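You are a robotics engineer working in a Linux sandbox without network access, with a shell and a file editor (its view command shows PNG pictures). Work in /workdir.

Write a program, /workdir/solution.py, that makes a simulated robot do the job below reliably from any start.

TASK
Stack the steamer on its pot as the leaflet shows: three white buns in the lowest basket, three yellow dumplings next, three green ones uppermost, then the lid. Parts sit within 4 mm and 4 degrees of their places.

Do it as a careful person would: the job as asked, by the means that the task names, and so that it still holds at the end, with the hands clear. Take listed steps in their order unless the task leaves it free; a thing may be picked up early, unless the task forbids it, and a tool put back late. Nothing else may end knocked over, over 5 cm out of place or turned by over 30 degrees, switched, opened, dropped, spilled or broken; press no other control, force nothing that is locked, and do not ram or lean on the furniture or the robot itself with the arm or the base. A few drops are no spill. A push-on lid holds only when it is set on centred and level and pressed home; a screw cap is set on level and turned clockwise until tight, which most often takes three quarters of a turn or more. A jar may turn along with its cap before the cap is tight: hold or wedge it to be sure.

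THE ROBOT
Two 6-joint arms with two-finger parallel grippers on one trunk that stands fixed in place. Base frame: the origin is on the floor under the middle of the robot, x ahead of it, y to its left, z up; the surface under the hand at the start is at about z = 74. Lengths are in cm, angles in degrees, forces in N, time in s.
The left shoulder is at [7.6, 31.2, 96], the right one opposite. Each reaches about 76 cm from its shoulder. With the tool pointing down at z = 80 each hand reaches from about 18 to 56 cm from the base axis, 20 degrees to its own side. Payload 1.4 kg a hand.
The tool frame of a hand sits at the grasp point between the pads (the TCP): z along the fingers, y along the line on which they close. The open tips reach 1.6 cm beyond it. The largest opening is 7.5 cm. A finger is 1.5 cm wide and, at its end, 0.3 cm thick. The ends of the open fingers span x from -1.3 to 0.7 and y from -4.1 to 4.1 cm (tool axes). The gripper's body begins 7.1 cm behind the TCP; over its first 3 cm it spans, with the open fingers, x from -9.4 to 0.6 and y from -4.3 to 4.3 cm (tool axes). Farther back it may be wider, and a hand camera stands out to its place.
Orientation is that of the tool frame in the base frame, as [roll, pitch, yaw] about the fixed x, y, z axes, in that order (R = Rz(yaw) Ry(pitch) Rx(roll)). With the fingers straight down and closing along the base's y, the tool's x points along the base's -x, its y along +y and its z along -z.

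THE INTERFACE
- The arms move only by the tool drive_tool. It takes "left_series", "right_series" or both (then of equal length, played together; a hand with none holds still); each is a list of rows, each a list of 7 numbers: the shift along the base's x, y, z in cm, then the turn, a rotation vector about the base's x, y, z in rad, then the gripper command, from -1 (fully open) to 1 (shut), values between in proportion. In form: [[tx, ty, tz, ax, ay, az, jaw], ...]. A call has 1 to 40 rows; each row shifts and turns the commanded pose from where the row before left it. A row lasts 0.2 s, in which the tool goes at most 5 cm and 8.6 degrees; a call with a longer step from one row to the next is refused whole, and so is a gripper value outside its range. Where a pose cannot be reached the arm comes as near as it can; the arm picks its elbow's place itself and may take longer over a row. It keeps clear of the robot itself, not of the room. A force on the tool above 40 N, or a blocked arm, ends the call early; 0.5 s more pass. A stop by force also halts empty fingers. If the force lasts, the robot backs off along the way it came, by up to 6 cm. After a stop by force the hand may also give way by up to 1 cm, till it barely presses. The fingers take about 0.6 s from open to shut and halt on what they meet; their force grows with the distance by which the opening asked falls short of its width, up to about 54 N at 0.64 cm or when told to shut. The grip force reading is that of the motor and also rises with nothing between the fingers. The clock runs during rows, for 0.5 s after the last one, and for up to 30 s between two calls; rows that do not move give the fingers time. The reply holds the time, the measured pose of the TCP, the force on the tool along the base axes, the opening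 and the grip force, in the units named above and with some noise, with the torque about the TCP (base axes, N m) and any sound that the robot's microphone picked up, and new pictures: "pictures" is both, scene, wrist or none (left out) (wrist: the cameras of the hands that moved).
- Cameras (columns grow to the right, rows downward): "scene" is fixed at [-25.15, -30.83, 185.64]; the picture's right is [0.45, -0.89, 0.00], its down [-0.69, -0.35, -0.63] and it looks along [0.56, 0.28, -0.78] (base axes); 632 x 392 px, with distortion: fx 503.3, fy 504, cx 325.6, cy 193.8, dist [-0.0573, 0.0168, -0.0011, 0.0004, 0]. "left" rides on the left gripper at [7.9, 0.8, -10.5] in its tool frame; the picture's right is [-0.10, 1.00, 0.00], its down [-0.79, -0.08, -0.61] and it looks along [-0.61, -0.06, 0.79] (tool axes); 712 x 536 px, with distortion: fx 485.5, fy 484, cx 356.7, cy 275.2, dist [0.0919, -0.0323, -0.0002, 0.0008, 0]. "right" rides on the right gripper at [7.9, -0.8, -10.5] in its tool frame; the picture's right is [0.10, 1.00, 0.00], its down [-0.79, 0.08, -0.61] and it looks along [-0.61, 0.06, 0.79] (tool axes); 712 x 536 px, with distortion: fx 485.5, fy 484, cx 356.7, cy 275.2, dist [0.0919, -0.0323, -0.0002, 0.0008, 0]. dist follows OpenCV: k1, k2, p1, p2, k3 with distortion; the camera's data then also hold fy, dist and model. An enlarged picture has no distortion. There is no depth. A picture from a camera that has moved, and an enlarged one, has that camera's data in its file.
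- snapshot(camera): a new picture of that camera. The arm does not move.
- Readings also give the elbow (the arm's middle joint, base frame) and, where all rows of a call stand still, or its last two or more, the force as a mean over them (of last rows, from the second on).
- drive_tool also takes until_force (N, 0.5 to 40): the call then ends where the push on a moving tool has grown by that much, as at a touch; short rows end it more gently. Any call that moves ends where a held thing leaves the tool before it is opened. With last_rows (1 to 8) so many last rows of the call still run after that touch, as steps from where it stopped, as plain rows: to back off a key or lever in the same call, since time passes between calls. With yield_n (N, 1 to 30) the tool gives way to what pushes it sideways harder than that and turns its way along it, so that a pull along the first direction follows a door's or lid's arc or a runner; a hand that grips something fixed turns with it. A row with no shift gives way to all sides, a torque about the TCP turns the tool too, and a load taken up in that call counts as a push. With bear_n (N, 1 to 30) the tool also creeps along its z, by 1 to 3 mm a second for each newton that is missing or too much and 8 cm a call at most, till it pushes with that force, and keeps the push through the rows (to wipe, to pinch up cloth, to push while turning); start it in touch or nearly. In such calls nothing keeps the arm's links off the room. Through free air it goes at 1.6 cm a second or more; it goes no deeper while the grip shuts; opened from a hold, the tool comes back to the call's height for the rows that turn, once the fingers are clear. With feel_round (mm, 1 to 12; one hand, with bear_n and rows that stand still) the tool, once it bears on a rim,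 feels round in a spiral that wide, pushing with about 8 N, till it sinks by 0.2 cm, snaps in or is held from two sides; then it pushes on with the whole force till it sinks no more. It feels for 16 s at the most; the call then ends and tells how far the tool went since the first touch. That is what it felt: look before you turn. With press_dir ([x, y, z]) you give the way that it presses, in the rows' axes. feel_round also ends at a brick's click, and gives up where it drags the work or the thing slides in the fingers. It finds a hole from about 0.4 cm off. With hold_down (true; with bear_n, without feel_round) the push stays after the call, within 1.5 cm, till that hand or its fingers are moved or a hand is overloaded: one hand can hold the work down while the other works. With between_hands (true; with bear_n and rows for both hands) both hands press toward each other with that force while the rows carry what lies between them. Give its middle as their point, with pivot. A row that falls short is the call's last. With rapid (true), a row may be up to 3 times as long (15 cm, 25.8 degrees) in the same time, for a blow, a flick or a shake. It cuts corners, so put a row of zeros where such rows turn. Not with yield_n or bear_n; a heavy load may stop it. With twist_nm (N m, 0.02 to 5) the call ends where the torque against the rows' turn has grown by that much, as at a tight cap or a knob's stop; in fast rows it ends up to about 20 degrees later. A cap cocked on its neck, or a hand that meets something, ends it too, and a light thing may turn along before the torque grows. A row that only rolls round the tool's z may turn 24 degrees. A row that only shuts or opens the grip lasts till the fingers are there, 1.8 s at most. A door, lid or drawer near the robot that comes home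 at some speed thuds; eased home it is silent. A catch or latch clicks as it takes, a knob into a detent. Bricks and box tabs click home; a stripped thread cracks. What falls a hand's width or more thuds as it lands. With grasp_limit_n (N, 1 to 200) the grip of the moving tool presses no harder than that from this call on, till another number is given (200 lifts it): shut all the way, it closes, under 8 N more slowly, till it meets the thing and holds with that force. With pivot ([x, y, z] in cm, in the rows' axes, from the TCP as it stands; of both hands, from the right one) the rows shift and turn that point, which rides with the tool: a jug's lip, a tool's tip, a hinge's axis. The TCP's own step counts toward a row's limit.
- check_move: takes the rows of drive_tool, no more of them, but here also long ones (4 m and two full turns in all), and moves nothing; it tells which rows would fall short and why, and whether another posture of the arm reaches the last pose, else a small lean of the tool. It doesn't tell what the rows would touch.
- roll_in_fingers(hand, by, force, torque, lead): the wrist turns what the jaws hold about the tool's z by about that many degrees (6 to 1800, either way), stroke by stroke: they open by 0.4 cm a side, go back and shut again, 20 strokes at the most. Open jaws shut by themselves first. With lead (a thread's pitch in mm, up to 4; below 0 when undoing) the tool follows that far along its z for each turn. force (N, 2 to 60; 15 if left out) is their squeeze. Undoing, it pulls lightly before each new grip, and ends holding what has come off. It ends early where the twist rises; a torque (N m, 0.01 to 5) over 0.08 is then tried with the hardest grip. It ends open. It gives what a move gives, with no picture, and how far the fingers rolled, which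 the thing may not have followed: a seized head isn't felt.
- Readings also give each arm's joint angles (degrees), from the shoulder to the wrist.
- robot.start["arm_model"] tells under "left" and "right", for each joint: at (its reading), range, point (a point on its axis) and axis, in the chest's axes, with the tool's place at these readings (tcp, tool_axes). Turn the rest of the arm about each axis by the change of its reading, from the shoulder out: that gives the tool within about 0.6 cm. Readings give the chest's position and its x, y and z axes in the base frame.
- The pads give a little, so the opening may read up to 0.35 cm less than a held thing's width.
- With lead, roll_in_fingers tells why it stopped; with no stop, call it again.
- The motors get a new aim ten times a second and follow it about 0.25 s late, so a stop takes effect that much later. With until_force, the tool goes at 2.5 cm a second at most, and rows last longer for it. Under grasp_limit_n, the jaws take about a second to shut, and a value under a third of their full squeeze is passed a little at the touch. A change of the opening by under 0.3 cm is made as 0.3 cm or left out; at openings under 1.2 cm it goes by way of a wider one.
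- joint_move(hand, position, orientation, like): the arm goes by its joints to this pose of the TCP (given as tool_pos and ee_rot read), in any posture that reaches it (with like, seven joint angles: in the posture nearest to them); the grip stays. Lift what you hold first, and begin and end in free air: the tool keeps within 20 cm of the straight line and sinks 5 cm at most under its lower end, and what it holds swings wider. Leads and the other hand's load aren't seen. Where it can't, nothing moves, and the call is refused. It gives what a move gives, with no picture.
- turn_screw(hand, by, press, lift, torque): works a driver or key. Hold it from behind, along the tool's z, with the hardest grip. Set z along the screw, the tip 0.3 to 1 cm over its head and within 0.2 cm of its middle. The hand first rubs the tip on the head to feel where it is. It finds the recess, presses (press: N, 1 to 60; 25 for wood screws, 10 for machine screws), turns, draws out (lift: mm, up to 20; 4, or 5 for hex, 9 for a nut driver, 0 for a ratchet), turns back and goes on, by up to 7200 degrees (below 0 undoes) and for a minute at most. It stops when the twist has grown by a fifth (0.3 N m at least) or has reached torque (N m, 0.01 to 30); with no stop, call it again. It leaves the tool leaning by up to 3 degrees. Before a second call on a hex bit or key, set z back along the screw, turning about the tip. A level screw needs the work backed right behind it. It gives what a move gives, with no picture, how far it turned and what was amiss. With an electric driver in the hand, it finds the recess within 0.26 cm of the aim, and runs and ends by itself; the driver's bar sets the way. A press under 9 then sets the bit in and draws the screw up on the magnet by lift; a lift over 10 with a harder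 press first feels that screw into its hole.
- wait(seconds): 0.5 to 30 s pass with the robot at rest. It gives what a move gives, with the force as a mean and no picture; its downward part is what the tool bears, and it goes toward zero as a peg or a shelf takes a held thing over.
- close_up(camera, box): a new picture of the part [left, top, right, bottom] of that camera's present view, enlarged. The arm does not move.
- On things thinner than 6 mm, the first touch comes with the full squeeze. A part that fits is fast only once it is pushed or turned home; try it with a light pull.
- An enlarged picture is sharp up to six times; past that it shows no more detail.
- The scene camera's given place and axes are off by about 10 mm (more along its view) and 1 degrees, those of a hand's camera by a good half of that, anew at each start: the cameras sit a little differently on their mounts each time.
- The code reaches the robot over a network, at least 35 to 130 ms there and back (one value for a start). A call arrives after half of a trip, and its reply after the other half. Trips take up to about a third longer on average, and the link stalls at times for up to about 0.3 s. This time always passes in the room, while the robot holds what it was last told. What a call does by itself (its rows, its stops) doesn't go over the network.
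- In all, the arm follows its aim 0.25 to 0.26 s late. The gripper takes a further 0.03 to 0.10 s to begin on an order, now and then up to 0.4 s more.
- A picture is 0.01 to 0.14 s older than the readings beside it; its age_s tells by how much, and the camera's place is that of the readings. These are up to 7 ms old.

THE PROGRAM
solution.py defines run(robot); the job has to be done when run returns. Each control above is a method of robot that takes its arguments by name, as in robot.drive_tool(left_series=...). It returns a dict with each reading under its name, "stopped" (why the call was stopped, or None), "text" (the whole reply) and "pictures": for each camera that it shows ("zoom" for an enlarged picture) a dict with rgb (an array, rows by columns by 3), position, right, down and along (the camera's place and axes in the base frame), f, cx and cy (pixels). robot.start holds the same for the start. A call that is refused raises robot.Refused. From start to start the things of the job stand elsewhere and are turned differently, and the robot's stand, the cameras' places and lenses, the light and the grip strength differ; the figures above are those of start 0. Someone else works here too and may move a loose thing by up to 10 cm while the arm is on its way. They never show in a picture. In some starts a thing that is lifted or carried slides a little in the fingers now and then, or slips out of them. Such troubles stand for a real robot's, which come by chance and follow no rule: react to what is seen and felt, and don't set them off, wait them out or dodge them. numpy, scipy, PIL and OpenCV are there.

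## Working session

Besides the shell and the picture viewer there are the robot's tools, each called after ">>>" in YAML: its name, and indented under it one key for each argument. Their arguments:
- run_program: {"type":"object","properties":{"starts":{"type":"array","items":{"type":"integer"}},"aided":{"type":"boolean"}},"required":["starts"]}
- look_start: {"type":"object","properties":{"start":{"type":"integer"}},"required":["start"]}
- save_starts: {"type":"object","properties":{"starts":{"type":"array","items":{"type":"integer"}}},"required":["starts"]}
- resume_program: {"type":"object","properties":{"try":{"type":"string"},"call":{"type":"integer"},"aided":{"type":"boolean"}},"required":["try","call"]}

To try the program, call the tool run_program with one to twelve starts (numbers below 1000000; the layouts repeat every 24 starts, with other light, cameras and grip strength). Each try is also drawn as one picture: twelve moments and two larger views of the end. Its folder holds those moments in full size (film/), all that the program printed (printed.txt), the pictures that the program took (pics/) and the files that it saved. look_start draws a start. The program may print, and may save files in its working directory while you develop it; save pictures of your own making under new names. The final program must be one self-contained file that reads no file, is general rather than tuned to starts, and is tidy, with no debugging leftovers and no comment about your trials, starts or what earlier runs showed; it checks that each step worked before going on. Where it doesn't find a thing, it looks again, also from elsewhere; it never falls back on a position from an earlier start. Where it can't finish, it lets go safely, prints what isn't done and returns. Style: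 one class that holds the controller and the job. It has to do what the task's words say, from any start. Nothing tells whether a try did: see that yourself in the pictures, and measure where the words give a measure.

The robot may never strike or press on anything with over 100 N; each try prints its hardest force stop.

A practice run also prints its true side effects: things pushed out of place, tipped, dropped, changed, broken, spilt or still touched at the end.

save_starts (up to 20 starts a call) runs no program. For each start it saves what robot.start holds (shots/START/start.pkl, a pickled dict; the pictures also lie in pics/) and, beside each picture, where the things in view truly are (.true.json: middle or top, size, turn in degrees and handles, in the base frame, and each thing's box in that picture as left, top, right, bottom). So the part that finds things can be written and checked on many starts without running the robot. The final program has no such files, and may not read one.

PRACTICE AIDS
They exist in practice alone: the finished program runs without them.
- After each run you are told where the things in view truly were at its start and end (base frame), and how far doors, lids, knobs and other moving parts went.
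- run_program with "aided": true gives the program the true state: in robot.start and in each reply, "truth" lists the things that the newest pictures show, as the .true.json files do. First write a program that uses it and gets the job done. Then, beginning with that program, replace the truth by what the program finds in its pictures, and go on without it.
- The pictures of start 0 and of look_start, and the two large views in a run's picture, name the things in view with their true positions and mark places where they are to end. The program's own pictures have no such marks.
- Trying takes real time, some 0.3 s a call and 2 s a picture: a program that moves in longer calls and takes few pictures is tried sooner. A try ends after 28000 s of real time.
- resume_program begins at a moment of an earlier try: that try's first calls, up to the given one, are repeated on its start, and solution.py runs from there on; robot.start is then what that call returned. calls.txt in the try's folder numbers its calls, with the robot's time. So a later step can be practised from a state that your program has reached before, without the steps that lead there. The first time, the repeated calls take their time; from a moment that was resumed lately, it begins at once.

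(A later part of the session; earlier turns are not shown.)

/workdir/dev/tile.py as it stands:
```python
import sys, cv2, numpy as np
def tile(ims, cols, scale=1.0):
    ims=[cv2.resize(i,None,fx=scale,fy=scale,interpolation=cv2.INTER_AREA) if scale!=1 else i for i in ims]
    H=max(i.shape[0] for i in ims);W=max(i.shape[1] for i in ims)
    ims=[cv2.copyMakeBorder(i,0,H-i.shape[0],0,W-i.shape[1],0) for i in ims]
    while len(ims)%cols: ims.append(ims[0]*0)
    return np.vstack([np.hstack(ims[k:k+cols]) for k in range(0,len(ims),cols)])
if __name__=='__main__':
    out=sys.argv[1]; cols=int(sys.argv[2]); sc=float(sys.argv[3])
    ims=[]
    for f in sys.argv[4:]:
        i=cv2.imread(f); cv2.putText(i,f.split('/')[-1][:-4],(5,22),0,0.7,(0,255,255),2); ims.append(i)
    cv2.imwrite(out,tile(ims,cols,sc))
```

```bash
cd /workdir && cat runs/012_start5/dev.log | cut -c1-260 | head -300
```

```text
discover basket [81.45 20.15 74.  ] 0.84 7 0
discover basket [74.8 38.7 74. ] 0.83 4 0
discover basket [ 48.2 -13.1  74. ] 0.81 7 0
discover lid [26.85 -8.9  74.  ] 0.74 3 0
discover pot [63.6  4.4 74. ] 0.79 9 0
discover green [47.85 18.4  75.2 ] 0.79 7 0
discover green [53.45 24.35 75.2 ] 0.78 7 0
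discover green [43.65  5.45 75.2 ] 0.77 5 0
discover shumai [49.25 11.4  75.2 ] 0.82 7 0
discover shumai [59.4  29.95 75.2 ] 0.81 5 0
discover shumai [36.3   6.85 75.2 ] 0.81 5 0
discover bun [55.2 17.  75.2] 0.84 7 0
discover bun [42.25 12.8  75.2 ] 0.84 6 0
discover bun [60.8  22.95 75.2 ] 0.82 6 1
plan basket [74.7 38.7 74. ] left 1.93 4.0 tilt 52.0 incline 0.0 lean 0.0 heads -12.0 -11.0
   look 47 l t94 2 | ba 0.85/21 e[-0.28  0.05 -0.01] tl0/0
   settle 48 True 1 [ 0.19 -0.3  -0.41 -0.35  0.84 -0.1 ] -> [-0.16  0.06 -0.6  -0.42  1.93  0.13]
   look 51 l t99 2 | ba 0.92/5 e[-0.28  0.06 -0.01] tl0/0
   settleH 51 True 0 [ 0.14  0.09 -0.   -0.36  0.13  0.22] -> [ 0.14  0.09 -0.   -0.36  0.13  0.22]
   settle 52 True 1 [-0.05  0.08 -0.75 -0.39  0.79  0.22] -> [-0.   -0.01 -0.08 -0.37  0.61  0.14]
closed basket 0.66 [-0.03 -0.03  0.   -0.37  0.66  0.13]
   look 59 l t116 0 | 
   look 61 r t118 6 | po 0.94/1 e[0. 0. 0.] tl0/0 | ba* 0.99/0 e[-0.   -0.03  0.06] tl4/4
setting [  0.     0.     0.     0.     0.   -44.05] held [   3.99    7.54    3.19  -13.41 -126.99    6.81]
   settle 62 True 1 [-0.47 -0.01 -1.36  0.1   1.11  0.03] -> [-0.16  0.09 -0.35  0.07  0.24 -0.16]
   look 65 r t124 6 | po 0.87/0 e[0. 0. 0.] tl0/0 | ba* 0.95/2 e[0.04 0.03 0.01] tl2/2
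   settleH 66 True 1 [0.09 0.01 0.   0.39 0.26 0.11] -> [0.07 0.01 0.   0.33 0.3  0.19]
   look 69 r t130 6 | po 0.90/0 e[0. 0. 0.] tl0/0 | ba* 0.91/1 e[ 0.04  0.02 -0.07] tl0/1
seated? [ -0.01   0.03   0.03  -0.27  -0.4  -44.24]
SHORT None ['left hand out of reach, approached as far as the arm can: row 3 (row 3: the arm would meet the other arm; short by 0.8 cm and 0.0 degrees)']
the left hand was stopped
plan bun [60.9 22.9 75.2] left 1.58 6.8 tilt 48.0 incline 0.0 lean 0.0 heads -36.0 -21.0
   look 80 l t148 2 | bu 0.95/2 e[-0.2  -0.06 -0.02] tl0/0
   settle 80 True 0 [ 0.15  0.08 -0.06 -0.06 -0.55 -0.75] -> [ 0.15  0.08 -0.06 -0.06 -0.55 -0.75]
   look 83 l t152 4 | gr 1.00/1 e[-0.24 -0.19 -0.04] tl0/0 | bu 0.85/2 e[-0.21 -0.06 -0.02] tl0/0 | sh 1.00/2 e[-0.34 -0.1  -0.03] tl0/0
   settleH 86 True 3 [ 0.66  0.09 -0.   -0.07 -0.75 -0.22] -> [-0.12 -0.14 -0.    0.04  1.32 -0.46]
   settle 87 True 1 [-0.36 -0.13 -0.71  0.07  2.09 -0.46] -> [ 0.05 -0.07 -0.02  0.    0.84 -0.4 ]
closed bun 3.89 [ 0.08 -0.04  0.02  0.01  0.78 -0.36]
   look 91 l t164 4 | gr 0.96/1 e[-0.24 -0.19 -0.04] tl0/0 | sh 0.93/2 e[-0.35 -0.11 -0.02] tl0/0 | bu* 0.86/1 e[-0.23 -0.08 -0.02] tl0/0
   look 96 l t174 1 | bu* 0.93/1 e[ 0.02 -0.14 -0.04] tl6/5
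   look 98 r t176 7 | ba 0.94/0 e[ 0.03 -0.01  0.01] tl0/0 | po 0.88/1 e[0. 0. 0.] tl0/0
setting [  0.    0.    0.1   0.    0.  -21. ] held [   1.31   -0.03    1.99  -40.88 -126.41   17.73]
   settle 100 True 0 [ 0.05 -0.15  0.35 -0.07 -0.22  0.15] -> [ 0.05 -0.15  0.35 -0.07 -0.22  0.15]
   look 103 l t183 0 | 
   look 105 r t184 7 | po 0.85/0 e[0. 0. 0.] tl0/0 | ba 0.93/0 e[ 0.02 -0.02  0.02] tl0/0
   settleH 106 True 1 [ 0.12 -0.14 -0.    0.22  0.09 -0.26] -> [-0.07 -0.02  0.    0.48  0.54 -0.27]
   settle 110 False 3 [-0.14  0.05 -0.31  0.65  0.84 -0.24] -> [-0.08 -0.13 -0.11  1.33 -0.04  0.32]
   look 115 r t201 8 | po 0.90/1 e[0. 0. 0.] tl0/0 | ba 0.95/1 e[ 0.03 -0.02  0.03] tl0/0 | bu 0.80/2 e[-0.13 -0.15  0.02] tl0/0
placed bun [0.22 0.01 0.06 0.  ]
plan bun [55.3 17.  75.2] left 0.65 5.8 tilt 51.0 incline 6.0 lean 0.0 heads -84.0 27.0
plan bun [42.2 12.6 75.2] right 1.03 6.8 tilt 57.0 incline 0.0 lean 0.0 heads 12.0 45.0
   look 122 r t218 7 | ba 0.96/18 e[ 0.06  0.01 -0.01] tl0/0 | sh 0.35/2 MISS e[-2.17 -2.26 -0.04] tl0/0 | gr 0.97/1 e[-0.23 -0.23 -0.04] tl0/0 | bu 0.94/1 e[-0.12 -0.32 -0.02] tl0/0
   settle 123 True 1 [ 0.37 -0.49 -0.2  -0.05  0.39 -0.95] -> [ 0.09 -0.2  -0.2   0.14  0.25 -0.55]
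   look 126 r t223 4 | ba 0.82/19 e[0.06 0.01 0.01] tl0/0 | sh 0.30/0 MISS e[-2.17 -2.26 -0.04] tl0/0 | gr 0.91/5 e[-0.23 -0.22 -0.05] tl0/0 | bu 0.85/4 e[-0.12 -0.31 -0.03] tl0/0
   settleH 127 True 1 [ 0.15  0.64  0.    0.25 -0.14  0.14] -> [ 0.02  0.11 -0.   -1.19  0.34 -0.27]
   settle 128 True 1 [-0.12 -0.15 -0.85 -1.97  0.82 -0.28] -> [-0.05 -0.01 -0.04 -1.56  0.56 -0.28]
closed bun 3.63 [-0.12 -0.14 -0.08 -1.9   0.75 -0.29]
the fingers missed the bun
plan bun [55.2 17.  75.2] left 0.65 5.8 tilt 51.0 incline 6.0 lean 0.0 heads -84.0 27.0
plan bun [42.2 12.6 75.2] right 1.0 6.8 tilt 57.0 incline 0.0 lean 0.0 heads 12.0 45.0
   look 138 r t247 7 | ba 0.85/2 e[ 0.06 -0.    0.02] tl0/0 | sh 0.34/2 MISS e[-2.18 -2.27 -0.05] tl0/0 | gr 0.88/0 e[-0.24 -0.23 -0.05] tl0/0 | bu 0.88/0 e[-0.29 -0.3  -0.04] tl0/0
   settle 138 True 0 [-0.05 -0.13 -0.11 -0.26  0.19 -0.17] -> [-0.05 -0.13 -0.11 -0.26  0.19 -0.17]
   look 141 r t251 4 | ba 0.90/2 e[ 0.06 -0.01  0.02] tl0/0 | sh 0.28/0 MISS e[-2.18 -2.27 -0.05] tl0/0 | gr 0.95/1 e[-0.24 -0.23 -0.05] tl0/0 | bu 0.97/1 e[-0.3  -0.31 -0.05] tl0/0
   settleH 142 True 1 [ 0.19  0.12  0.    0.06 -0.11 -0.24] -> [ 0.02  0.01  0.   -0.46  0.18 -0.15]
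   settle 143 True 1 [-0.17 -0.34 -1.17 -1.54  0.83 -0.16] -> [ 0.02  0.01  0.03 -0.47  0.17 -0.14]
closed bun 3.86 [ 0.04  0.03  0.1  -0.39  0.12 -0.14]
   look 147 r t260 4 | sh 0.91/1 e[ 0.05 -0.33 -0.03] tl0/0 | bu* 0.85/1 e[-0.25 -0.31 -0.05] tl0/0
   look 152 r t272 1 | bu* 0.89/1 e[ 0.03 -0.19 -0.14] tl5/5
   look 154 l t274 5 | ba 0.90/1 e[ 0.06 -0.01  0.02] tl0/0 | bu 0.82/3 e[-0.06 -0.03 -0.  ] tl0/0 | bu* 0.89/1 e[ 0.09 -0.14 -0.12] tl6/5
setting [  0.     0.     0.35   0.     0.   -15.  ] held [   1.35   -0.      1.81   13.19 -122.76   -6.8 ]
   settle 154 True 0 [-0.04 -0.24 -0.24 -1.01 -0.27  0.55] -> [-0.04 -0.24 -0.24 -1.01 -0.27  0.55]
   look 157 r t279 0 | 
   look 159 l t280 3 | ba 0.93/1 e[ 0.06 -0.01  0.02] tl0/0
   settleH 161 True 2 [ 0.16 -0.05 -0.   -0.08  0.01  0.02] -> [ 0.09 -0.09  0.   -0.2   0.25  0.02]
   settle 165 False 3 [ 0.05 -0.12 -0.29 -0.32  0.44  0.  ] -> [ 0.03  0.01  0.14 -0.21  0.03 -0.02]
   look 170 l t299 5 | ba 0.96/0 e[ 0.06 -0.    0.01] tl0/0 | bu 0.97/7 e[-0.08  0.01 -0.01] tl0/0 | bu 1.00/0 e[-0.15  0.06  0.01] tl0/0
placed bun [0.16 0.   0.04 0.  ]
plan bun [66.1  2.2 80.4] left 1.58 6.8 tilt 48.0 incline 0.0 lean 0.0 heads -42.0 -39.0
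   look 177 l t310 1 | bu 1.00/1 e[-0.08  0.   -0.01] tl0/0
   settle 177 True 0 [-0.24 -0.21 -0.    0.06  0.43 -0.08] -> [-0.24 -0.21 -0.    0.06  0.43 -0.08]
   look 180 l t314 0 | 
   settleH 180 True 0 [ 0.09 -0.14 -0.    0.04  0.04 -0.22] -> [ 0.09 -0.14 -0.    0.04  0.04 -0.22]
   settle 181 True 1 [-0.06 -0.07 -0.83  0.32  0.73 -0.22] -> [-0.01 -0.08  0.11  0.1   0.29 -0.28]
closed bun 3.93 [-0.15  0.04  0.36  0.2   0.54 -0.22]
   look 186 l t323 0 | 
   look 191 l t331 2 | ba 1.00/1 e[ 0.05 -0.01  0.02] tl0/0 | bu* 1.00/1 e[-0.08  0.   -0.06] tl6/5
   look 193 r t333 6 | ba 0.93/1 e[ 0.05 -0.01  0.02] tl0/0 | bu 0.90/2 e[-0.1  -0.02 -0.  ] tl0/0 | sh 0.36/12 MISS
setting [  0.    0.    0.1   0.    0.  -18. ] held [   1.21   -0.01    1.61  -73.74 -114.02   33.12]
   settle 195 True 0 [ 0.06  0.25 -0.02 -0.05  0.34  0.1 ] -> [ 0.06  0.25 -0.02 -0.05  0.34  0.1 ]
   look 198 l t341 0 | 
   look 200 r t342 5 | ba 0.94/0 e[ 0.05 -0.01  0.02] tl0/0 | sh 0.30/11 MISS
   settleH 202 True 2 [ 0.21  0.1  -0.   -0.06  0.16  0.2 ] -> [-0.07 -0.08  0.    0.14  0.51  0.02]
   settle 205 True 2 [-0.08 -0.09  0.01  0.15  0.54  0.01] -> [ 0.02 -0.08  0.02  0.06  0.3   0.06]
   look 210 r t359 8 | ba 0.95/1 e[ 0.04 -0.01  0.02] tl0/0 | bu 0.90/0 e[-0.1  -0.04 -0.01] tl0/0 | sh 0.32/13 MISS | bu 0.74/1 e[0.1  0.04 0.01] tl0/0
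placed bun [0.1 0.  0.  0. ]
plan bun [55.2 17.  75.2] left 0.56 5.8 tilt 30.0 incline -8.0 lean 0.0 heads 30.0 -15.0
   look 217 l t373 3 | bu 0.88/0 e[-0.19 -0.12 -0.02] tl0/0 | gr 0.95/1 e[-0.28 -0.22 -0.06] tl0/0
   settle 217 True 0 [-0.02  0.21 -0.02  0.23 -0.08  0.85] -> [-0.02  0.21 -0.02  0.23 -0.08  0.85]
   look 220 l t376 3 | bu 0.72/1 e[-0.19 -0.11 -0.03] tl0/0 | gr 0.96/1 e[-0.23 -0.22 -0.06] tl0/0 | gr 0.91/5 e[-0.28 -0.22 -0.06] tl0/0
   settleH 221 True 1 [ 0.58 -0.1   0.   -0.09 -0.45  0.37] -> [0.   0.08 0.   0.33 0.92 0.36]
   settle 222 True 1 [-0.36  0.21 -1.06  0.71  2.1   0.37] -> [0.06 0.07 0.15 0.28 0.75 0.35]
closed bun 3.96 [0.06 0.05 0.19 0.24 0.73 0.36]
   look 227 l t386 3 | sh 0.28/5 MISS e[-2.18 -2.27 -0.05] tl0/0 | gr 0.96/1 e[-0.23 -0.22 -0.05] tl0/0 | gr 0.93/4 e[-0.28 -0.23 -0.06] tl0/0 | bu* 0.62/3 e[-0.15 -0.05  0.03] tl0/1
   look 232 l t397 5 | ba 0.88/16 e[ 0.04 -0.01  0.02] tl0/0 | bu 0.93/1 e[-0.12 -0.03 -0.01] tl0/0 | bu 1.00/3 e[ 0.02  0.05 -0.  ] tl0/0 | bu* 0.74/4 e[-0.01 -0.1  -0.04] tl6/6
   look 234 r t398 8 | ba 0.95/3 e[ 0.04 -0.    0.02] tl0/0 | bu 1.00/1 e[-0.11 -0.04 -0.02] tl0/0 | bu 0.83/0 e[ 0.03  0.04 -0.  ] tl0/0 | sh 0.35/10 MISS | bu* 0.96/1 e[ 0.01 -0.1  -0.08] tl7/6
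setting [  0.     0.     0.35  -0.    -0.   -93.  ] held [   0.84    0.19    2.13   58.64 -138.57   -3.64]
   settle 236 True 2 [-0.17 -0.28 -0.53  0.22  1.75 -1.  ] -> [ 0.05 -0.1   0.25  0.49  0.78 -0.66]
   look 239 l t406 1 | ba 0.84/2 e[ 0.04 -0.    0.02] tl0/0
   look 241 r t408 6 | ba 0.96/1 e[ 0.04 -0.    0.02] tl0/0 | bu 0.87/1 e[ 0.03  0.03 -0.01] tl0/0 | sh 0.30/9 MISS
   settleH 241 True 0 [ 0.04  0.07  0.    0.26  0.09 -0.  ] -> [ 0.04  0.07  0.    0.26  0.09 -0.  ]
   settle 245 False 3 [-0.09  0.16 -0.31  0.45  0.47 -0.  ] -> [-0.21  0.11 -0.3   0.35  0.36 -0.09]
   look 250 r t424 8 | ba 0.97/2 e[ 0.04 -0.    0.02] tl0/0 | bu 0.97/0 e[-0.11 -0.05 -0.02] tl0/0 | bu 0.91/0 e[ 0.03  0.02 -0.01] tl0/0 | sh 0.30/10 MISS | bu 0.68/1 e[-0.16 -0.01  0.02] tl0/0
placed bun [0.15 0.   0.03 0.  ]
plan basket [81.5 20.3 74. ] left 0.87 4.0 tilt 60.0 incline 0.0 lean 24.0 heads 23.0 15.0
   look 257 l t434 1 | ba 0.88/7 e[-0.17  0.23 -0.01] tl0/0
   settle 259 True 2 [-0.04  0.44 -0.46 -0.17  0.67  0.7 ] -> [ 0.1  -0.13 -0.21 -0.02 -0.39  0.76]
   look 262 l t441 0 | 
   settleH 265 True 3 [ 0.04 -0.23  0.    0.01  0.19 -0.09] -> [-0.01  0.14  0.   -0.02 -0.05  0.2 ]
   settle 268 True 3 [-0.45  0.19 -1.94  0.16  1.55  0.2 ] -> [ 0.09 -0.1  -0.01  0.84 -1.22  1.22]
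closed basket 0.59 [ 0.08 -0.15 -0.05  0.84 -1.32  1.35]
   look 275 l t463 0 | 
   look 277 r t465 8 | ba 0.89/1 e[0.04 0.   0.02] tl0/0 | bu 0.65/2 e[-0.12 -0.06 -0.03] tl0/0 | bu 0.89/1 e[ 0.03  0.03 -0.01] tl0/0 | sh 0.44/6 MISS | bu 1.00/2 e[-0.1  -0.06  0.01] tl0/0 | ba* 0.90/1 e[ 0.09  0.07 -0.16] tl4/3
setting [  0.     0.     0.     0.     0.   -66.43] held [   4.73   -7.57    3.36   35.93 -116.47  -23.24]
   settle 278 True 1 [-0.38 -0.29 -0.83  2.32 -0.18  0.1 ] -> [-0.06 -0.04 -0.41  1.01 -0.38  0.34]
   look 281 r t470 5 | ba 0.85/0 e[0.04 0.   0.02] tl0/0 | sh 0.38/8 MISS | ba* 0.97/5 e[ 0.06 -0.04 -0.06] tl2/2
   settleH 284 True 3 [ 0.2  -0.15  0.   -1.65  0.17 -4.68] -> [-0.01  0.03  0.    0.07 -0.4  -0.1 ]
   look 287 r t480 6 | ba 0.70/2 e[0.04 0.   0.01] tl0/0 | ba* 0.91/1 e[0.08 0.   0.03] tl0/0
seated? [ -0.08  -0.07   0.02   0.02   0.3  -70.94]
   look 292 r t488 6 | ba 0.68/2 e[0.04 0.   0.01] tl0/0 | ba 0.92/0 e[ 0.07 -0.02  0.03] tl0/0
placed basket [0.13 0.02 0.09 0.29]
plan shumai [59.4 30.2 75.2] left 2.01 5.9 tilt 51.0 incline 0.0 lean 0.0 heads -66.0 -33.0
   look 299 l t502 5 | ba 0.78/2 e[0.04 0.   0.02] tl0/0 | ba 0.71/0 e[ 0.07 -0.02  0.05] tl0/0 | sh 0.53/4 MISS | gr 1.00/7 e[-0.28 -0.23 -0.08] tl0/0 | sh 0.97/1 e[-0.43 -0.1  -0.02] tl0/0
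   settle 300 True 1 [-0.12  0.28 -0.09  0.36  0.33  0.13] -> [-0.06  0.18 -0.07  0.4   0.15 -0.01]
   look 303 l t507 5 | ba 0.83/4 e[ 0.05 -0.    0.02] tl0/0 | ba 0.86/1 e[ 0.07 -0.04  0.04] tl0/0 | sh 0.48/4 MISS | gr 0.93/0 e[-0.28 -0.23 -0.08] tl0/0 | sh 0.95/0 e[-0.44 -0.1  -0.02] tl0/0
   settleH 304 True 1 [ 0.27 -0.01  0.    0.08  0.1  -0.37] -> [ 0.12  0.02  0.    0.02  0.41 -0.3 ]
   settle 307 True 3 [-0.28 -0.06 -1.21 -0.25  1.75 -0.3 ] -> [ 0.01  0.04 -0.02 -0.03  0.69 -0.28]
closed shumai 3.04 [ 0.13  0.07  0.01  0.03  0.36 -0.28]
   look 311 l t519 4 | ba 0.84/1 e[ 0.05 -0.    0.02] tl0/0 | ba 0.74/2 e[ 0.08 -0.05  0.03] tl0/0 | sh 0.55/1 MISS | gr 0.97/2 e[-0.28 -0.23 -0.08] tl0/0 | sh* 1.00/6 e[-0.39 -0.02  0.07] tl1/0
   look 316 l t532 1 | sh* 0.93/5 e[0.06 0.02 0.06] tl7/4
   look 318 r t533 3 | ba 0.61/1 e[ 0.04 -0.01  0.02] tl0/0 | ba 0.92/2 e[ 0.07 -0.02  0.03] tl0/0
setting [ 0.   0.   0.1  0.   0.  -6. ] held [   1.88   -0.01    2.13  -73.7  -113.71   32.81]
   settle 319 True 1 [-0.24 -0.16 -0.12  0.7   1.68 -2.61] -> [ 0.02 -0.03 -0.15  0.34  1.3  -0.99]
   look 322 l t539 0 | 
   look 324 r t541 3 | ba 0.63/1 e[ 0.04 -0.01  0.02] tl0/0 | ba 0.90/0 e[ 0.07 -0.01  0.03] tl0/0
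   settleH 327 True 3 [ 0.02  0.14 -0.    0.06  0.14  0.17] -> [-0.04 -0.08  0.   -0.02 -0.07 -0.06]
   settle 328 True 0 [-0.06 -0.07 -0.05 -0.01 -0.04 -0.06] -> [-0.06 -0.07 -0.05 -0.01 -0.04 -0.06]
   look 333 r t556 4 | ba 0.63/1 e[ 0.04 -0.01  0.02] tl0/0 | ba 0.94/0 e[0.07 0.   0.03] tl0/0 | sh 0.90/1 e[-0.    0.09  0.03] tl0/0
placed shumai [0.02 0.   0.04 0.  ]
plan shumai [49.4 11.3 75.2] left 1.47 5.9 tilt 51.0 incline 0.0 lean 0.0 heads -6.0 21.0
   look 340 l t568 3 | ba 0.79/10 e[ 0.05 -0.    0.02] tl0/0 | ba 0.77/1 e[ 0.07 -0.01  0.04] tl0/0 | sh 0.25/2 MISS e[-2.21 -2.39 -0.05] tl0/0 | gr 1.00/1 e[-0.24 -0.24 -0.06] tl0/0
   look 340 l t568 4 | ba 0.79/2 e[ 0.05 -0.    0.02] tl0/0 | ba 0.74/1 e[ 0.07 -0.02  0.04] tl0/0 | gr 0.94/0 e[-0.24 -0.24 -0.06] tl0/0 | sh 1.00/31 e[-0.55 -0.27 -0.01] tl0/0
   settle 342 True 2 [ 1.77  2.14  0.11  0.16 -0.21  0.45] -> [-0.01 -0.03 -0.05  1.27  1.49 -0.36]
   look 345 l t576 3 | ba 0.76/2 e[ 0.05 -0.01  0.02] tl0/0 | gr 0.90/1 e[-0.24 -0.24 -0.07] tl0/0 | sh 0.95/1 e[-0.53 -0.22  0.  ] tl0/0
   settleH 346 True 1 [ 0.16 -0.13  0.   -0.01 -0.3  -0.34] -> [ 0.04 -0.06  0.    0.18  0.03 -0.32]
   settle 349 True 3 [-0.33  0.11 -1.08  0.74  1.26 -0.31] -> [-0.04  0.1  -0.13  0.76  0.1   0.15]
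closed shumai 3.04 [ 0.19 -0.08  0.08  0.4  -0.64  0.04]
   look 353 l t588 3 | ba 0.72/2 e[ 0.05 -0.01  0.02] tl0/0 | gr 0.95/2 e[-0.24 -0.24 -0.07] tl0/0 | sh* 1.00/7 e[-0.51 -0.08  0.03] tl2/0
   look 358 l t597 3 | ba 0.96/11 e[ 0.07 -0.03  0.04] tl0/0 | sh 0.95/1 e[-0.04  0.04  0.03] tl0/0 | sh* 0.96/1 e[-0.47 -0.23  0.11] tl6/4
   look 360 r t599 5 | ba 0.76/2 e[ 0.05 -0.01  0.02] tl0/0 | ba 0.92/1 e[ 0.07 -0.03  0.04] tl0/0 | sh 0.93/0 e[-0.03  0.05  0.03] tl0/0
setting [  0.    0.    0.1   0.    0.  -21. ] held [   1.66    0.03    2.28   -6.68 -131.55    3.61]
   settle 361 True 1 [-0.05 -0.34 -0.33  0.    0.74 -3.38] -> [ 0.07 -0.18 -0.11 -0.3  -0.3  -1.43]
   look 364 l t605 1 | ba 0.96/7 e[ 0.07 -0.03  0.04] tl0/0
   look 366 r t607 4 | ba 0.72/1 e[ 0.05 -0.01  0.02] tl0/0 | ba 0.90/1 e[ 0.07 -0.02  0.03] tl0/0 | sh 0.97/0 e[-0.02  0.05  0.04] tl0/0
   settleH 370 True 4 [ 0.21  0.02 -0.   -0.13 -0.15 -0.13] -> [-0.05  0.    0.   -0.27 -0.64 -0.25]
   settle 374 False 3 [-0.35  0.16 -0.21 -0.   -0.15 -0.25] -> [-0.16  0.12 -0.06 -0.44 -1.49 -0.53]
   look 379 r t630 6 | ba 0.69/0 e[ 0.05 -0.01  0.01] tl0/0 | ba 0.94/1 e[ 0.07 -0.02  0.03] tl0/0 | sh 0.93/0 e[-0.01  0.07  0.04] tl0/0 | sh 0.82/1 e[-0.13 -0.02  0.04] tl0/0
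placed shumai [0.38 0.   0.04 0.  ]
plan shumai [64.9  8.  85.5] right 1.3 4.9 tilt 60.0 incline 7.0 lean 0.0 heads 31.0 39.0
   look 386 r t641 0 | 
   settle 386 True 0 [-0.15  0.04 -0.45 -0.42  0.2   0.14] -> [-0.15  0.04 -0.45 -0.42  0.2   0.14]
   look 389 r t646 0 | 
   settleH 389 True 0 [ 0.14  0.05 -0.    0.09  0.27  0.11] -> [ 0.14  0.05 -0.    0.09  0.27  0.11]
   settle 390 True 1 [ 0.05 -0.02 -1.04 -0.39  1.01  0.11] -> [-0.04 -0.04  0.18 -0.19  0.7   0.13]
closed shumai 3.17 [-0.06 -0.08  0.17 -0.27  0.73  0.04]
   look 394 r t652 0 | 
   look 399 r t659 1 | sh* 0.74/2 e[ 0.05 -0.29  0.08] tl5/5
   look 401 l t660 4 | ba 0.67/4 e[ 0.05 -0.01  0.02] tl0/0 | ba 0.87/19 e[ 0.06 -0.02  0.03] tl0/0 | sh 0.88/1 e[-0.01  0.08  0.03] tl0/0
setting [  0.    0.    0.1   0.    0.  -12. ] held [   2.03   -0.3     1.73   -2.13 -119.4    -8.51]
   settle 401 True 0 [-0.16  0.13 -0.19  0.19  0.31  0.5 ] -> [-0.16  0.13 -0.19  0.19  0.31  0.5 ]
   look 404 r t665 0 | 
   look 406 l t666 3 | ba 0.63/4 e[ 0.05 -0.01  0.02] tl0/0 | ba 0.86/8 e[ 0.05 -0.02  0.02] tl0/0
   settleH 409 True 3 [ 0.25 -0.25  0.   -0.24 -0.03 -0.51] -> [ 0.02 -0.01  0.   -0.14  0.28  0.08]
   settle 413 False 3 [-0.03 -0.03 -0.25 -0.23  0.46  0.1 ] -> [-0.18 -0.09 -0.26 -0.3   0.91  0.34]
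   look 418 l t686 4 | ba 0.62/4 e[ 0.05 -0.01  0.02] tl0/0 | ba 0.88/19 e[ 0.04 -0.02  0.02] tl0/0 | sh 1.00/3 e[-0.03  0.09  0.02] tl0/0 | sh 0.90/1 e[-0.25 -0.03  0.02] tl0/0
placed shumai [0.09 0.01 0.03 0.  ]
plan shumai [36.5  6.8 75.2] left 1.13 5.9 tilt 36.0 incline -5.0 lean 0.0 heads -132.0 -9.0
   look 425 l t702 4 | gr 0.95/1 e[-0.   -0.32 -0.05] tl0/0 | sh 1.00/2 e[ 0.04 -0.38 -0.04] tl0/0
   settle 425 True 0 [-0.12  0.04 -0.31  0.72  0.25 -0.33] -> [-0.12  0.04 -0.31  0.72  0.25 -0.33]
   look 428 l t706 3 | gr 1.00/1 e[ 0.01 -0.31 -0.05] tl0/0 | sh 0.97/2 e[ 0.04 -0.38 -0.03] tl0/0
   settleH 429 True 1 [ 0.25 -0.26  0.    0.26 -0.09 -0.14] -> [0.12 0.02 0.   0.54 0.47 0.17]
   settle 433 True 4 [-0.37  0.3  -1.2   1.43  2.14  0.19] -> [-0.01  0.08  0.07  1.55  0.07 -0.48]
closed shumai 3.14 [ 0.1  -0.09  0.02  1.29 -0.37 -0.64]
   look 437 l t719 3 | gr 0.89/2 e[ 0.01 -0.3  -0.05] tl0/0 | sh* 0.86/5 e[-0.03 -0.41  0.01] tl1/0
   look 443 l t736 4 | ba 0.93/2 e[ 0.04 -0.02  0.02] tl0/0 | sh 0.96/1 e[-0.03  0.1   0.02] tl0/0 | sh 0.85/2 e[-0.19 -0.02  0.03] tl0/0 | sh* 1.00/5 e[ 0.09 -0.03  0.04] tl6/4
   look 445 r t738 5 | ba 0.70/4 e[ 0.05 -0.01  0.03] tl0/0 | ba 0.94/0 e[ 0.04 -0.02  0.02] tl0/0 | sh 0.97/0 e[-0.03  0.1   0.02] tl0/0 | sh* 0.95/1 e[0.08 0.   0.06] tl6/4
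setting [ 0.   0.   0.1  0.   0.  81. ] held [   1.5     0.14    2.43 -141.37  -75.74   47.28]
   settle 447 True 2 [ 0.06 -0.25 -0.02  0.1   0.7   3.06] -> [ 0.   -0.   -0.24  0.61  1.25  0.62]
   look 450 l t746 1 | ba 0.78/2 e[ 0.04 -0.02  0.02] tl0/0
   look 452 r t747 4 | ba 0.72/1 e[ 0.05 -0.01  0.03] tl0/0 | ba 0.88/1 e[ 0.04 -0.02  0.02] tl0/0 | sh 1.00/0 e[-0.03  0.1   0.02] tl0/0
   settleH 456 True 4 [-0.28  0.05  0.   -0.    0.42 -0.34] -> [ 0.07 -0.05  0.   -0.39 -0.63 -0.25]
   settle 460 False 3 [-0.26  0.13 -0.12 -0.13 -0.15 -0.24] -> [-0.3   0.18 -0.12 -0.35 -0.64 -0.22]
   look 465 r t770 6 | ba 0.70/3 e[ 0.05 -0.01  0.03] tl0/0 | ba 0.93/5 e[ 0.04 -0.02  0.02] tl0/0 | sh 1.00/1 e[-0.03  0.1   0.02] tl0/0 | sh 0.90/1 e[-0.17 -0.02  0.03] tl0/0 | sh 0.80/2 e[-0.01 -0.14  0.02] tl0/0
placed shumai [0.42 0.   0.05 0.  ]
plan shumai [60.3  3.3 85.5] left 0.82 4.9 tilt 36.0 incline -5.0 lean 0.0 heads 1.0 -9.0
   look 470 l t777 4 | ba 0.93/1 e[ 0.04 -0.02  0.02] tl0/0 | sh 0.93/1 e[-0.03  0.1   0.01] tl0/0 | sh 0.93/2 e[-0.17 -0.01  0.03] tl0/0 | sh 0.73/1 e[ 0.04 -0.1   0.02] tl0/0
   settle 473 False 3 [ 0.19  0.25 -0.57 -0.03  0.28  0.29] -> [-0.12  0.09 -0.33 -0.19 -0.03  0.02]
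   look 476 l t786 2 | ba 0.62/5 e[ 0.05 -0.01  0.03] tl0/0 | ba 0.80/3 e[ 0.04 -0.02  0.02] tl0/0
   settleH 482 False 6 [ 0.23 -0.12  0.   -0.32 -0.34 -0.06] -> [-0.72  0.38  0.   -0.16  0.02 -0.1 ]
   settle 488 False 6 [-1.09  0.65 -7.22  3.16  6.11 -0.04] -> [ 0.23 -0.26  1.09 -2.1  -2.93 -0.29]
closed shumai 3.14 [ 0.25 -0.37  1.08 -2.42 -3.   -0.45]
   look 492 l t815 1 | ba 0.46/12 MISS e[ 0.15 -0.01  0.03] tl0/0 | ba 0.73/12 e[0.24 0.08 0.02] tl0/0
the left hand does not reach [60.1  3.8 93.2]
Traceback (most recent call last):
  File "solution.py", line 1521, in run
    self.fill(unfilled[0])
    ~~~~~~~~~^^^^^^^^^^^^^
  File "solution.py", line 1491, in fill
    self.pick(thing, plan)
    ~~~~~~~~~^^^^^^^^^^^^^
  File "solution.py", line 1397, in pick
    self.slide(hand, above(hand, self.tool(hand), lift))
    ~~~~~~~~~~^^^^^^^^^^^^^^^^^^^^^^^^^^^^^^^^^^^^^^^^^^
  File "solution.py", line 1174, in slide
    self.drive(hand, [self.reach(hand, pose) for pose in poses], pace)
                      ~~~~~~~~~~^^^^^^^^^^^^
  File "solution.py", line 879, in reach
    raise Setback(f"the {hand} hand does not reach {pose[:3, 3].round(1)}")
<run_path>.Setback: the left hand does not reach [60.1  3.8 93.2]

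During handling of the above exception, another exception occurred:

Traceback (most recent call last):
  File "solution.py", line 1600, in run
    EXPERIMENT(S) if 'EXPERIMENT' in globals() else S.run()
                                                    ~~~~~^^
  File "solution.py", line 1524, in run
    self.recover()
    ~~~~~~~~~~~~^^
  File "solution.py", line 1505, in recover
    self.withdraw(hand)
    ~~~~~~~~~~~~~^^^^^^
  File "solution.py", line 1460, in withdraw
    self.slide(hand, above(hand, back, 1.2), above(hand, back, arm.retreat))
    ~~~~~~~~~~^^^^^^^^^^^^^^^^^^^^^^^^^^^^^^^^^^^^^^^^^^^^^^^^^^^^^^^^^^^^^^
  File "solution.py", line 1174, in slide
    self.drive(hand, [self.reach(hand, pose) for pose in poses], pace)
                      ~~~~~~~~~~^^^^^^^^^^^^
  File "solution.py", line 879, in reach
    raise Setback(f"the {hand} hand does not reach {pose[:3, 3].round(1)}")
<run_path>.Setback: the left hand does not reach [60.1  3.8 88.6]
```

View /workdir/start0/pics/000_scene.png

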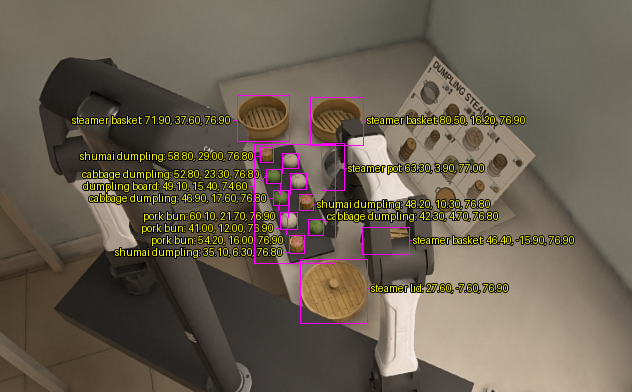

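```bash
cd /workdir && ls runs/012_start5 | head -20; ls runs/012_start5/film; nproc; free -g; cat dev/off.py dev/t8.py dev/t9.py dev/t10.py
```

```text
calls.txt
dev.log
film
film.png
moves.pkl
pics
printed.txt
solution.py
v047.jpg
v051.jpg
v059.jpg
v061.jpg
v065.jpg
v069.jpg
v080.jpg
v083.jpg
v091.jpg
v096.jpg
v098.jpg
v103.jpg
00_0s.png
01_40s.png
02_68s.png
03_115s.png
04_147s.png
05_207s.png
06_259s.png
07_358s.png
08_444s.png
09_616s.png
10_721s.png
11_816s.png
2
               total        used        free      shared  buff/cache   available
Mem:               3           0           3           0           0           3
Swap:              0           0           0
import sys, pickle, time, glob
src=''.join(open(f).read() for f in sorted(glob.glob('/workdir/src/[a-y]_*.py')))
exec(src)
from tile import tile
np.set_printoptions(precision=2,suppress=True,linewidth=190)
KIND={'steamer pot':'pot','steamer basket':'basket','steamer lid':'lid','pork bun':'bun','shumai dumpling':'shumai','cabbage dumpling':'green'}
def loadrun(run):
    d=pickle.load(open(f'/workdir/runs/{run}/log.pkl','rb'))
    S=Steamer(Record(start=d['start'])); V=[]
    for l in d['log']:
        if l['cam']=='zoom': continue
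        po={}
        for h in HANDS:
            q=S.read_joints(l['state'],h); po[h]=Record(joints=q,slack=np.clip((q-l['cmd'][h])/[.15,.5,.5,.5,.4,.4],-1,1),opening=l['state'][h+'_gripper_width'])
        S.posture=po; v=S.develop(l['cam'],l['pic']); v.rgb=l['pic']['rgb']; V.append(v)
    T={}
    for t in d['start']['truth']+sum([l['truth'] for l in d['log'] if l.get('truth')],[]):
        if t['name'] in KIND: T[t['name'],tuple(t['centre'])]=t
    return S,V,list(T.values())
def overlay(v):
    im=v.rgb[...,::-1].copy()
    cs,_=cv2.findContours(v.clear,cv2.RETR_LIST,cv2.CHAIN_APPROX_SIMPLE); cv2.drawContours(im,cs,-1,(255,128,0),1)
    for th,sup,odd,n,px,f in getattr(v,'log',[]):
        for u,k in zip(px,f): cv2.circle(im,tuple((u*16).astype(int).tolist()),14,(0,0,255) if k else (255,0,255),-1,cv2.LINE_AA,4)
        cv2.putText(im,'%s %.2f %.0f'%(th.kind[:2],sup,odd),tuple((px.mean(0)-(35,0)).astype(int).tolist()),0,.5,(255,0,0) if sup>.55 and odd<40 else (0,255,255),2)
    return im
def align(A,B):
    a,b=A.mean(0),B.mean(0); H=(A-a)[:,:2].T@(B-b)[:,:2]; th=np.degrees(np.arctan2(H[0,1]-H[1,0],H[0,0]+H[1,1]))
    return frame([b[0],b[1],0],[0,0,th])@frame([-a[0],-a[1],0])
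exec(open('off.py').read())
import common
for h in ():
    for p in (PARKED[h],)+SURVEY[h]: print(h,p,*inverse(h,tool_pose(*p)))
def world(s):
    S=Steamer(Record(start=common.load(s))); T={}
    for c in ('scene','left','right'):
        for t in common.truth(s,c): T[t['name'],tuple(t['centre'])]=t
    for t in T.values():
        if t['name'] in KIND:
            k=KIND[t['name']]; th=S.add(k,[*t['centre'][:2],BOARD_TOP if k in LAYERS else TABLE]); th.slats=np.exp(2j*np.radians(t['yaw']))
        if 'board' in t['name']: S.board=frame([*t['centre'][:2],BOARD_TOP],t['yaw']*UP)
    if not S.of_kind('pot'): S.add('pot',[63.3,3.9,74])
    S.pot=S.of_kind('pot')[0]; S.handles=45.; S.leaflet=frame(S.place(S.pot),45*UP)@frame((0,-LEAFLET_BEHIND,0))
    return S
for s in map(int,sys.argv[1:]):
    S=world(s); print('start',s,len(S.things))
    for slots in S.lay_out():
        for slot in slots:
            taken=[o.thing for o in S.slots if o.thing]; free=sorted([t for t in S.of_kind(slot.kind) if t not in taken],key=lambda t:-S.place(t)[1])
            if not free: slot.thing=S.add(slot.kind,S.slot_pose(slot)[:3,3]); continue
            thing=free[0]; t0=time.time(); plan=S.plan(thing,slot); h=plan.hand
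            ps=np.array([S.pose(thing)@plan.grip,plan.end]); q,room=S.solve(h,ps)
            print('  %-6s'%thing.kind,S.place(thing)[:2].round(),h[0],'merit %.2f open %.1f'%(plan.merit,plan.opening),'tilt',np.degrees(np.arccos(-plan.end[2,2])).round(),'incl',np.degrees(np.arcsin(plan.end[2,1])).round(),'lean',norm(step(np.eye(4),plan.tipping)[3:]).round(),'heads',bearing(ps[:,:3,2]).round(),'room',room,'gap',S.clearance(h,q[:1],plan.opening,thing),S.clearance(h,q[1:],HOLDS[thing.kind].width+RELEASE,thing),'%.1fs'%(time.time()-t0))
            S.reset(thing,S.slot_pose(slot),STANDING); slot.thing=thing
exec(open('t8.py').read().split('for s in map')[0].replace("for h in HANDS:\n    for p in","for h in ():\n    for p in"))
S=world(0); steps=S.lay_out()
for t in S.of_kind('bun')+S.of_kind('green')+S.of_kind('shumai')+S.of_kind('basket'): S.things.remove(t)
EQ={'bun':1.35,'shumai':2.2,'green':1.27}; W={'bun':4.05,'shumai':3.08,'green':3.32}
H,T,R=grid(np.arange(-90,120,5.),np.arange(20,64,2.),np.arange(-48,49,8.))
for k in range(3):
    sl=steps[2*k][0]; sl.thing=S.add('basket',S.slot_pose(sl)[:3,3])
    for slot in steps[2*k+1]:
        others=[S.add(slot.kind,S.slot_pose(o)[:3,3]) for o in steps[2*k+1] if o is not slot]
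        for nb in (1,0):
          for h in HANDS:
            out=[]
            for drop in (0.1,0.6):
                P=tool_pose(S.slot_pose(slot)[:3,3]+(EQ[slot.kind]+drop)*UP,H,T)@spin(2,R)@frame((-.4,0,-.9))
                q,room=S.solve(h,P); ok=np.flatnonzero(room>0.1)
                g=np.concatenate([S.clearance(h,q[i],W[slot.kind]+.85) for i in np.array_split(ok,len(ok)//400+1)])
                for lim in (0,24,48):
                    m=np.where(abs(R[ok])<=lim,g,-9); i=ok[m.argmax()]
                    out.append('%5.2f(%3.0f,%2.0f,%3.0f)'%(m.max(),H[i],T[i],R[i]))
                out.append('|')
            print('%-6s'%slot.kind,'%4.0f'%bearing(slot.offset),'nb',nb,h[0],*out)
          if nb:
            for o in others: S.things.remove(o)
exec(open('off.py').read())
M=pickle.load(open(sys.argv[1]+'/moves.pkl','rb'))
lo,hi=int(sys.argv[2]),int(sys.argv[3])
for m in M:
    if lo<=m['n']<=hi:
        g=m['path'][-1]
        print(m['n'],m['hand'][0],(m['load'] or '-')[:2],'want',(g-m['q0']),'miss',m['q']-g,'aim-q',m['aim']-m['q'])
```

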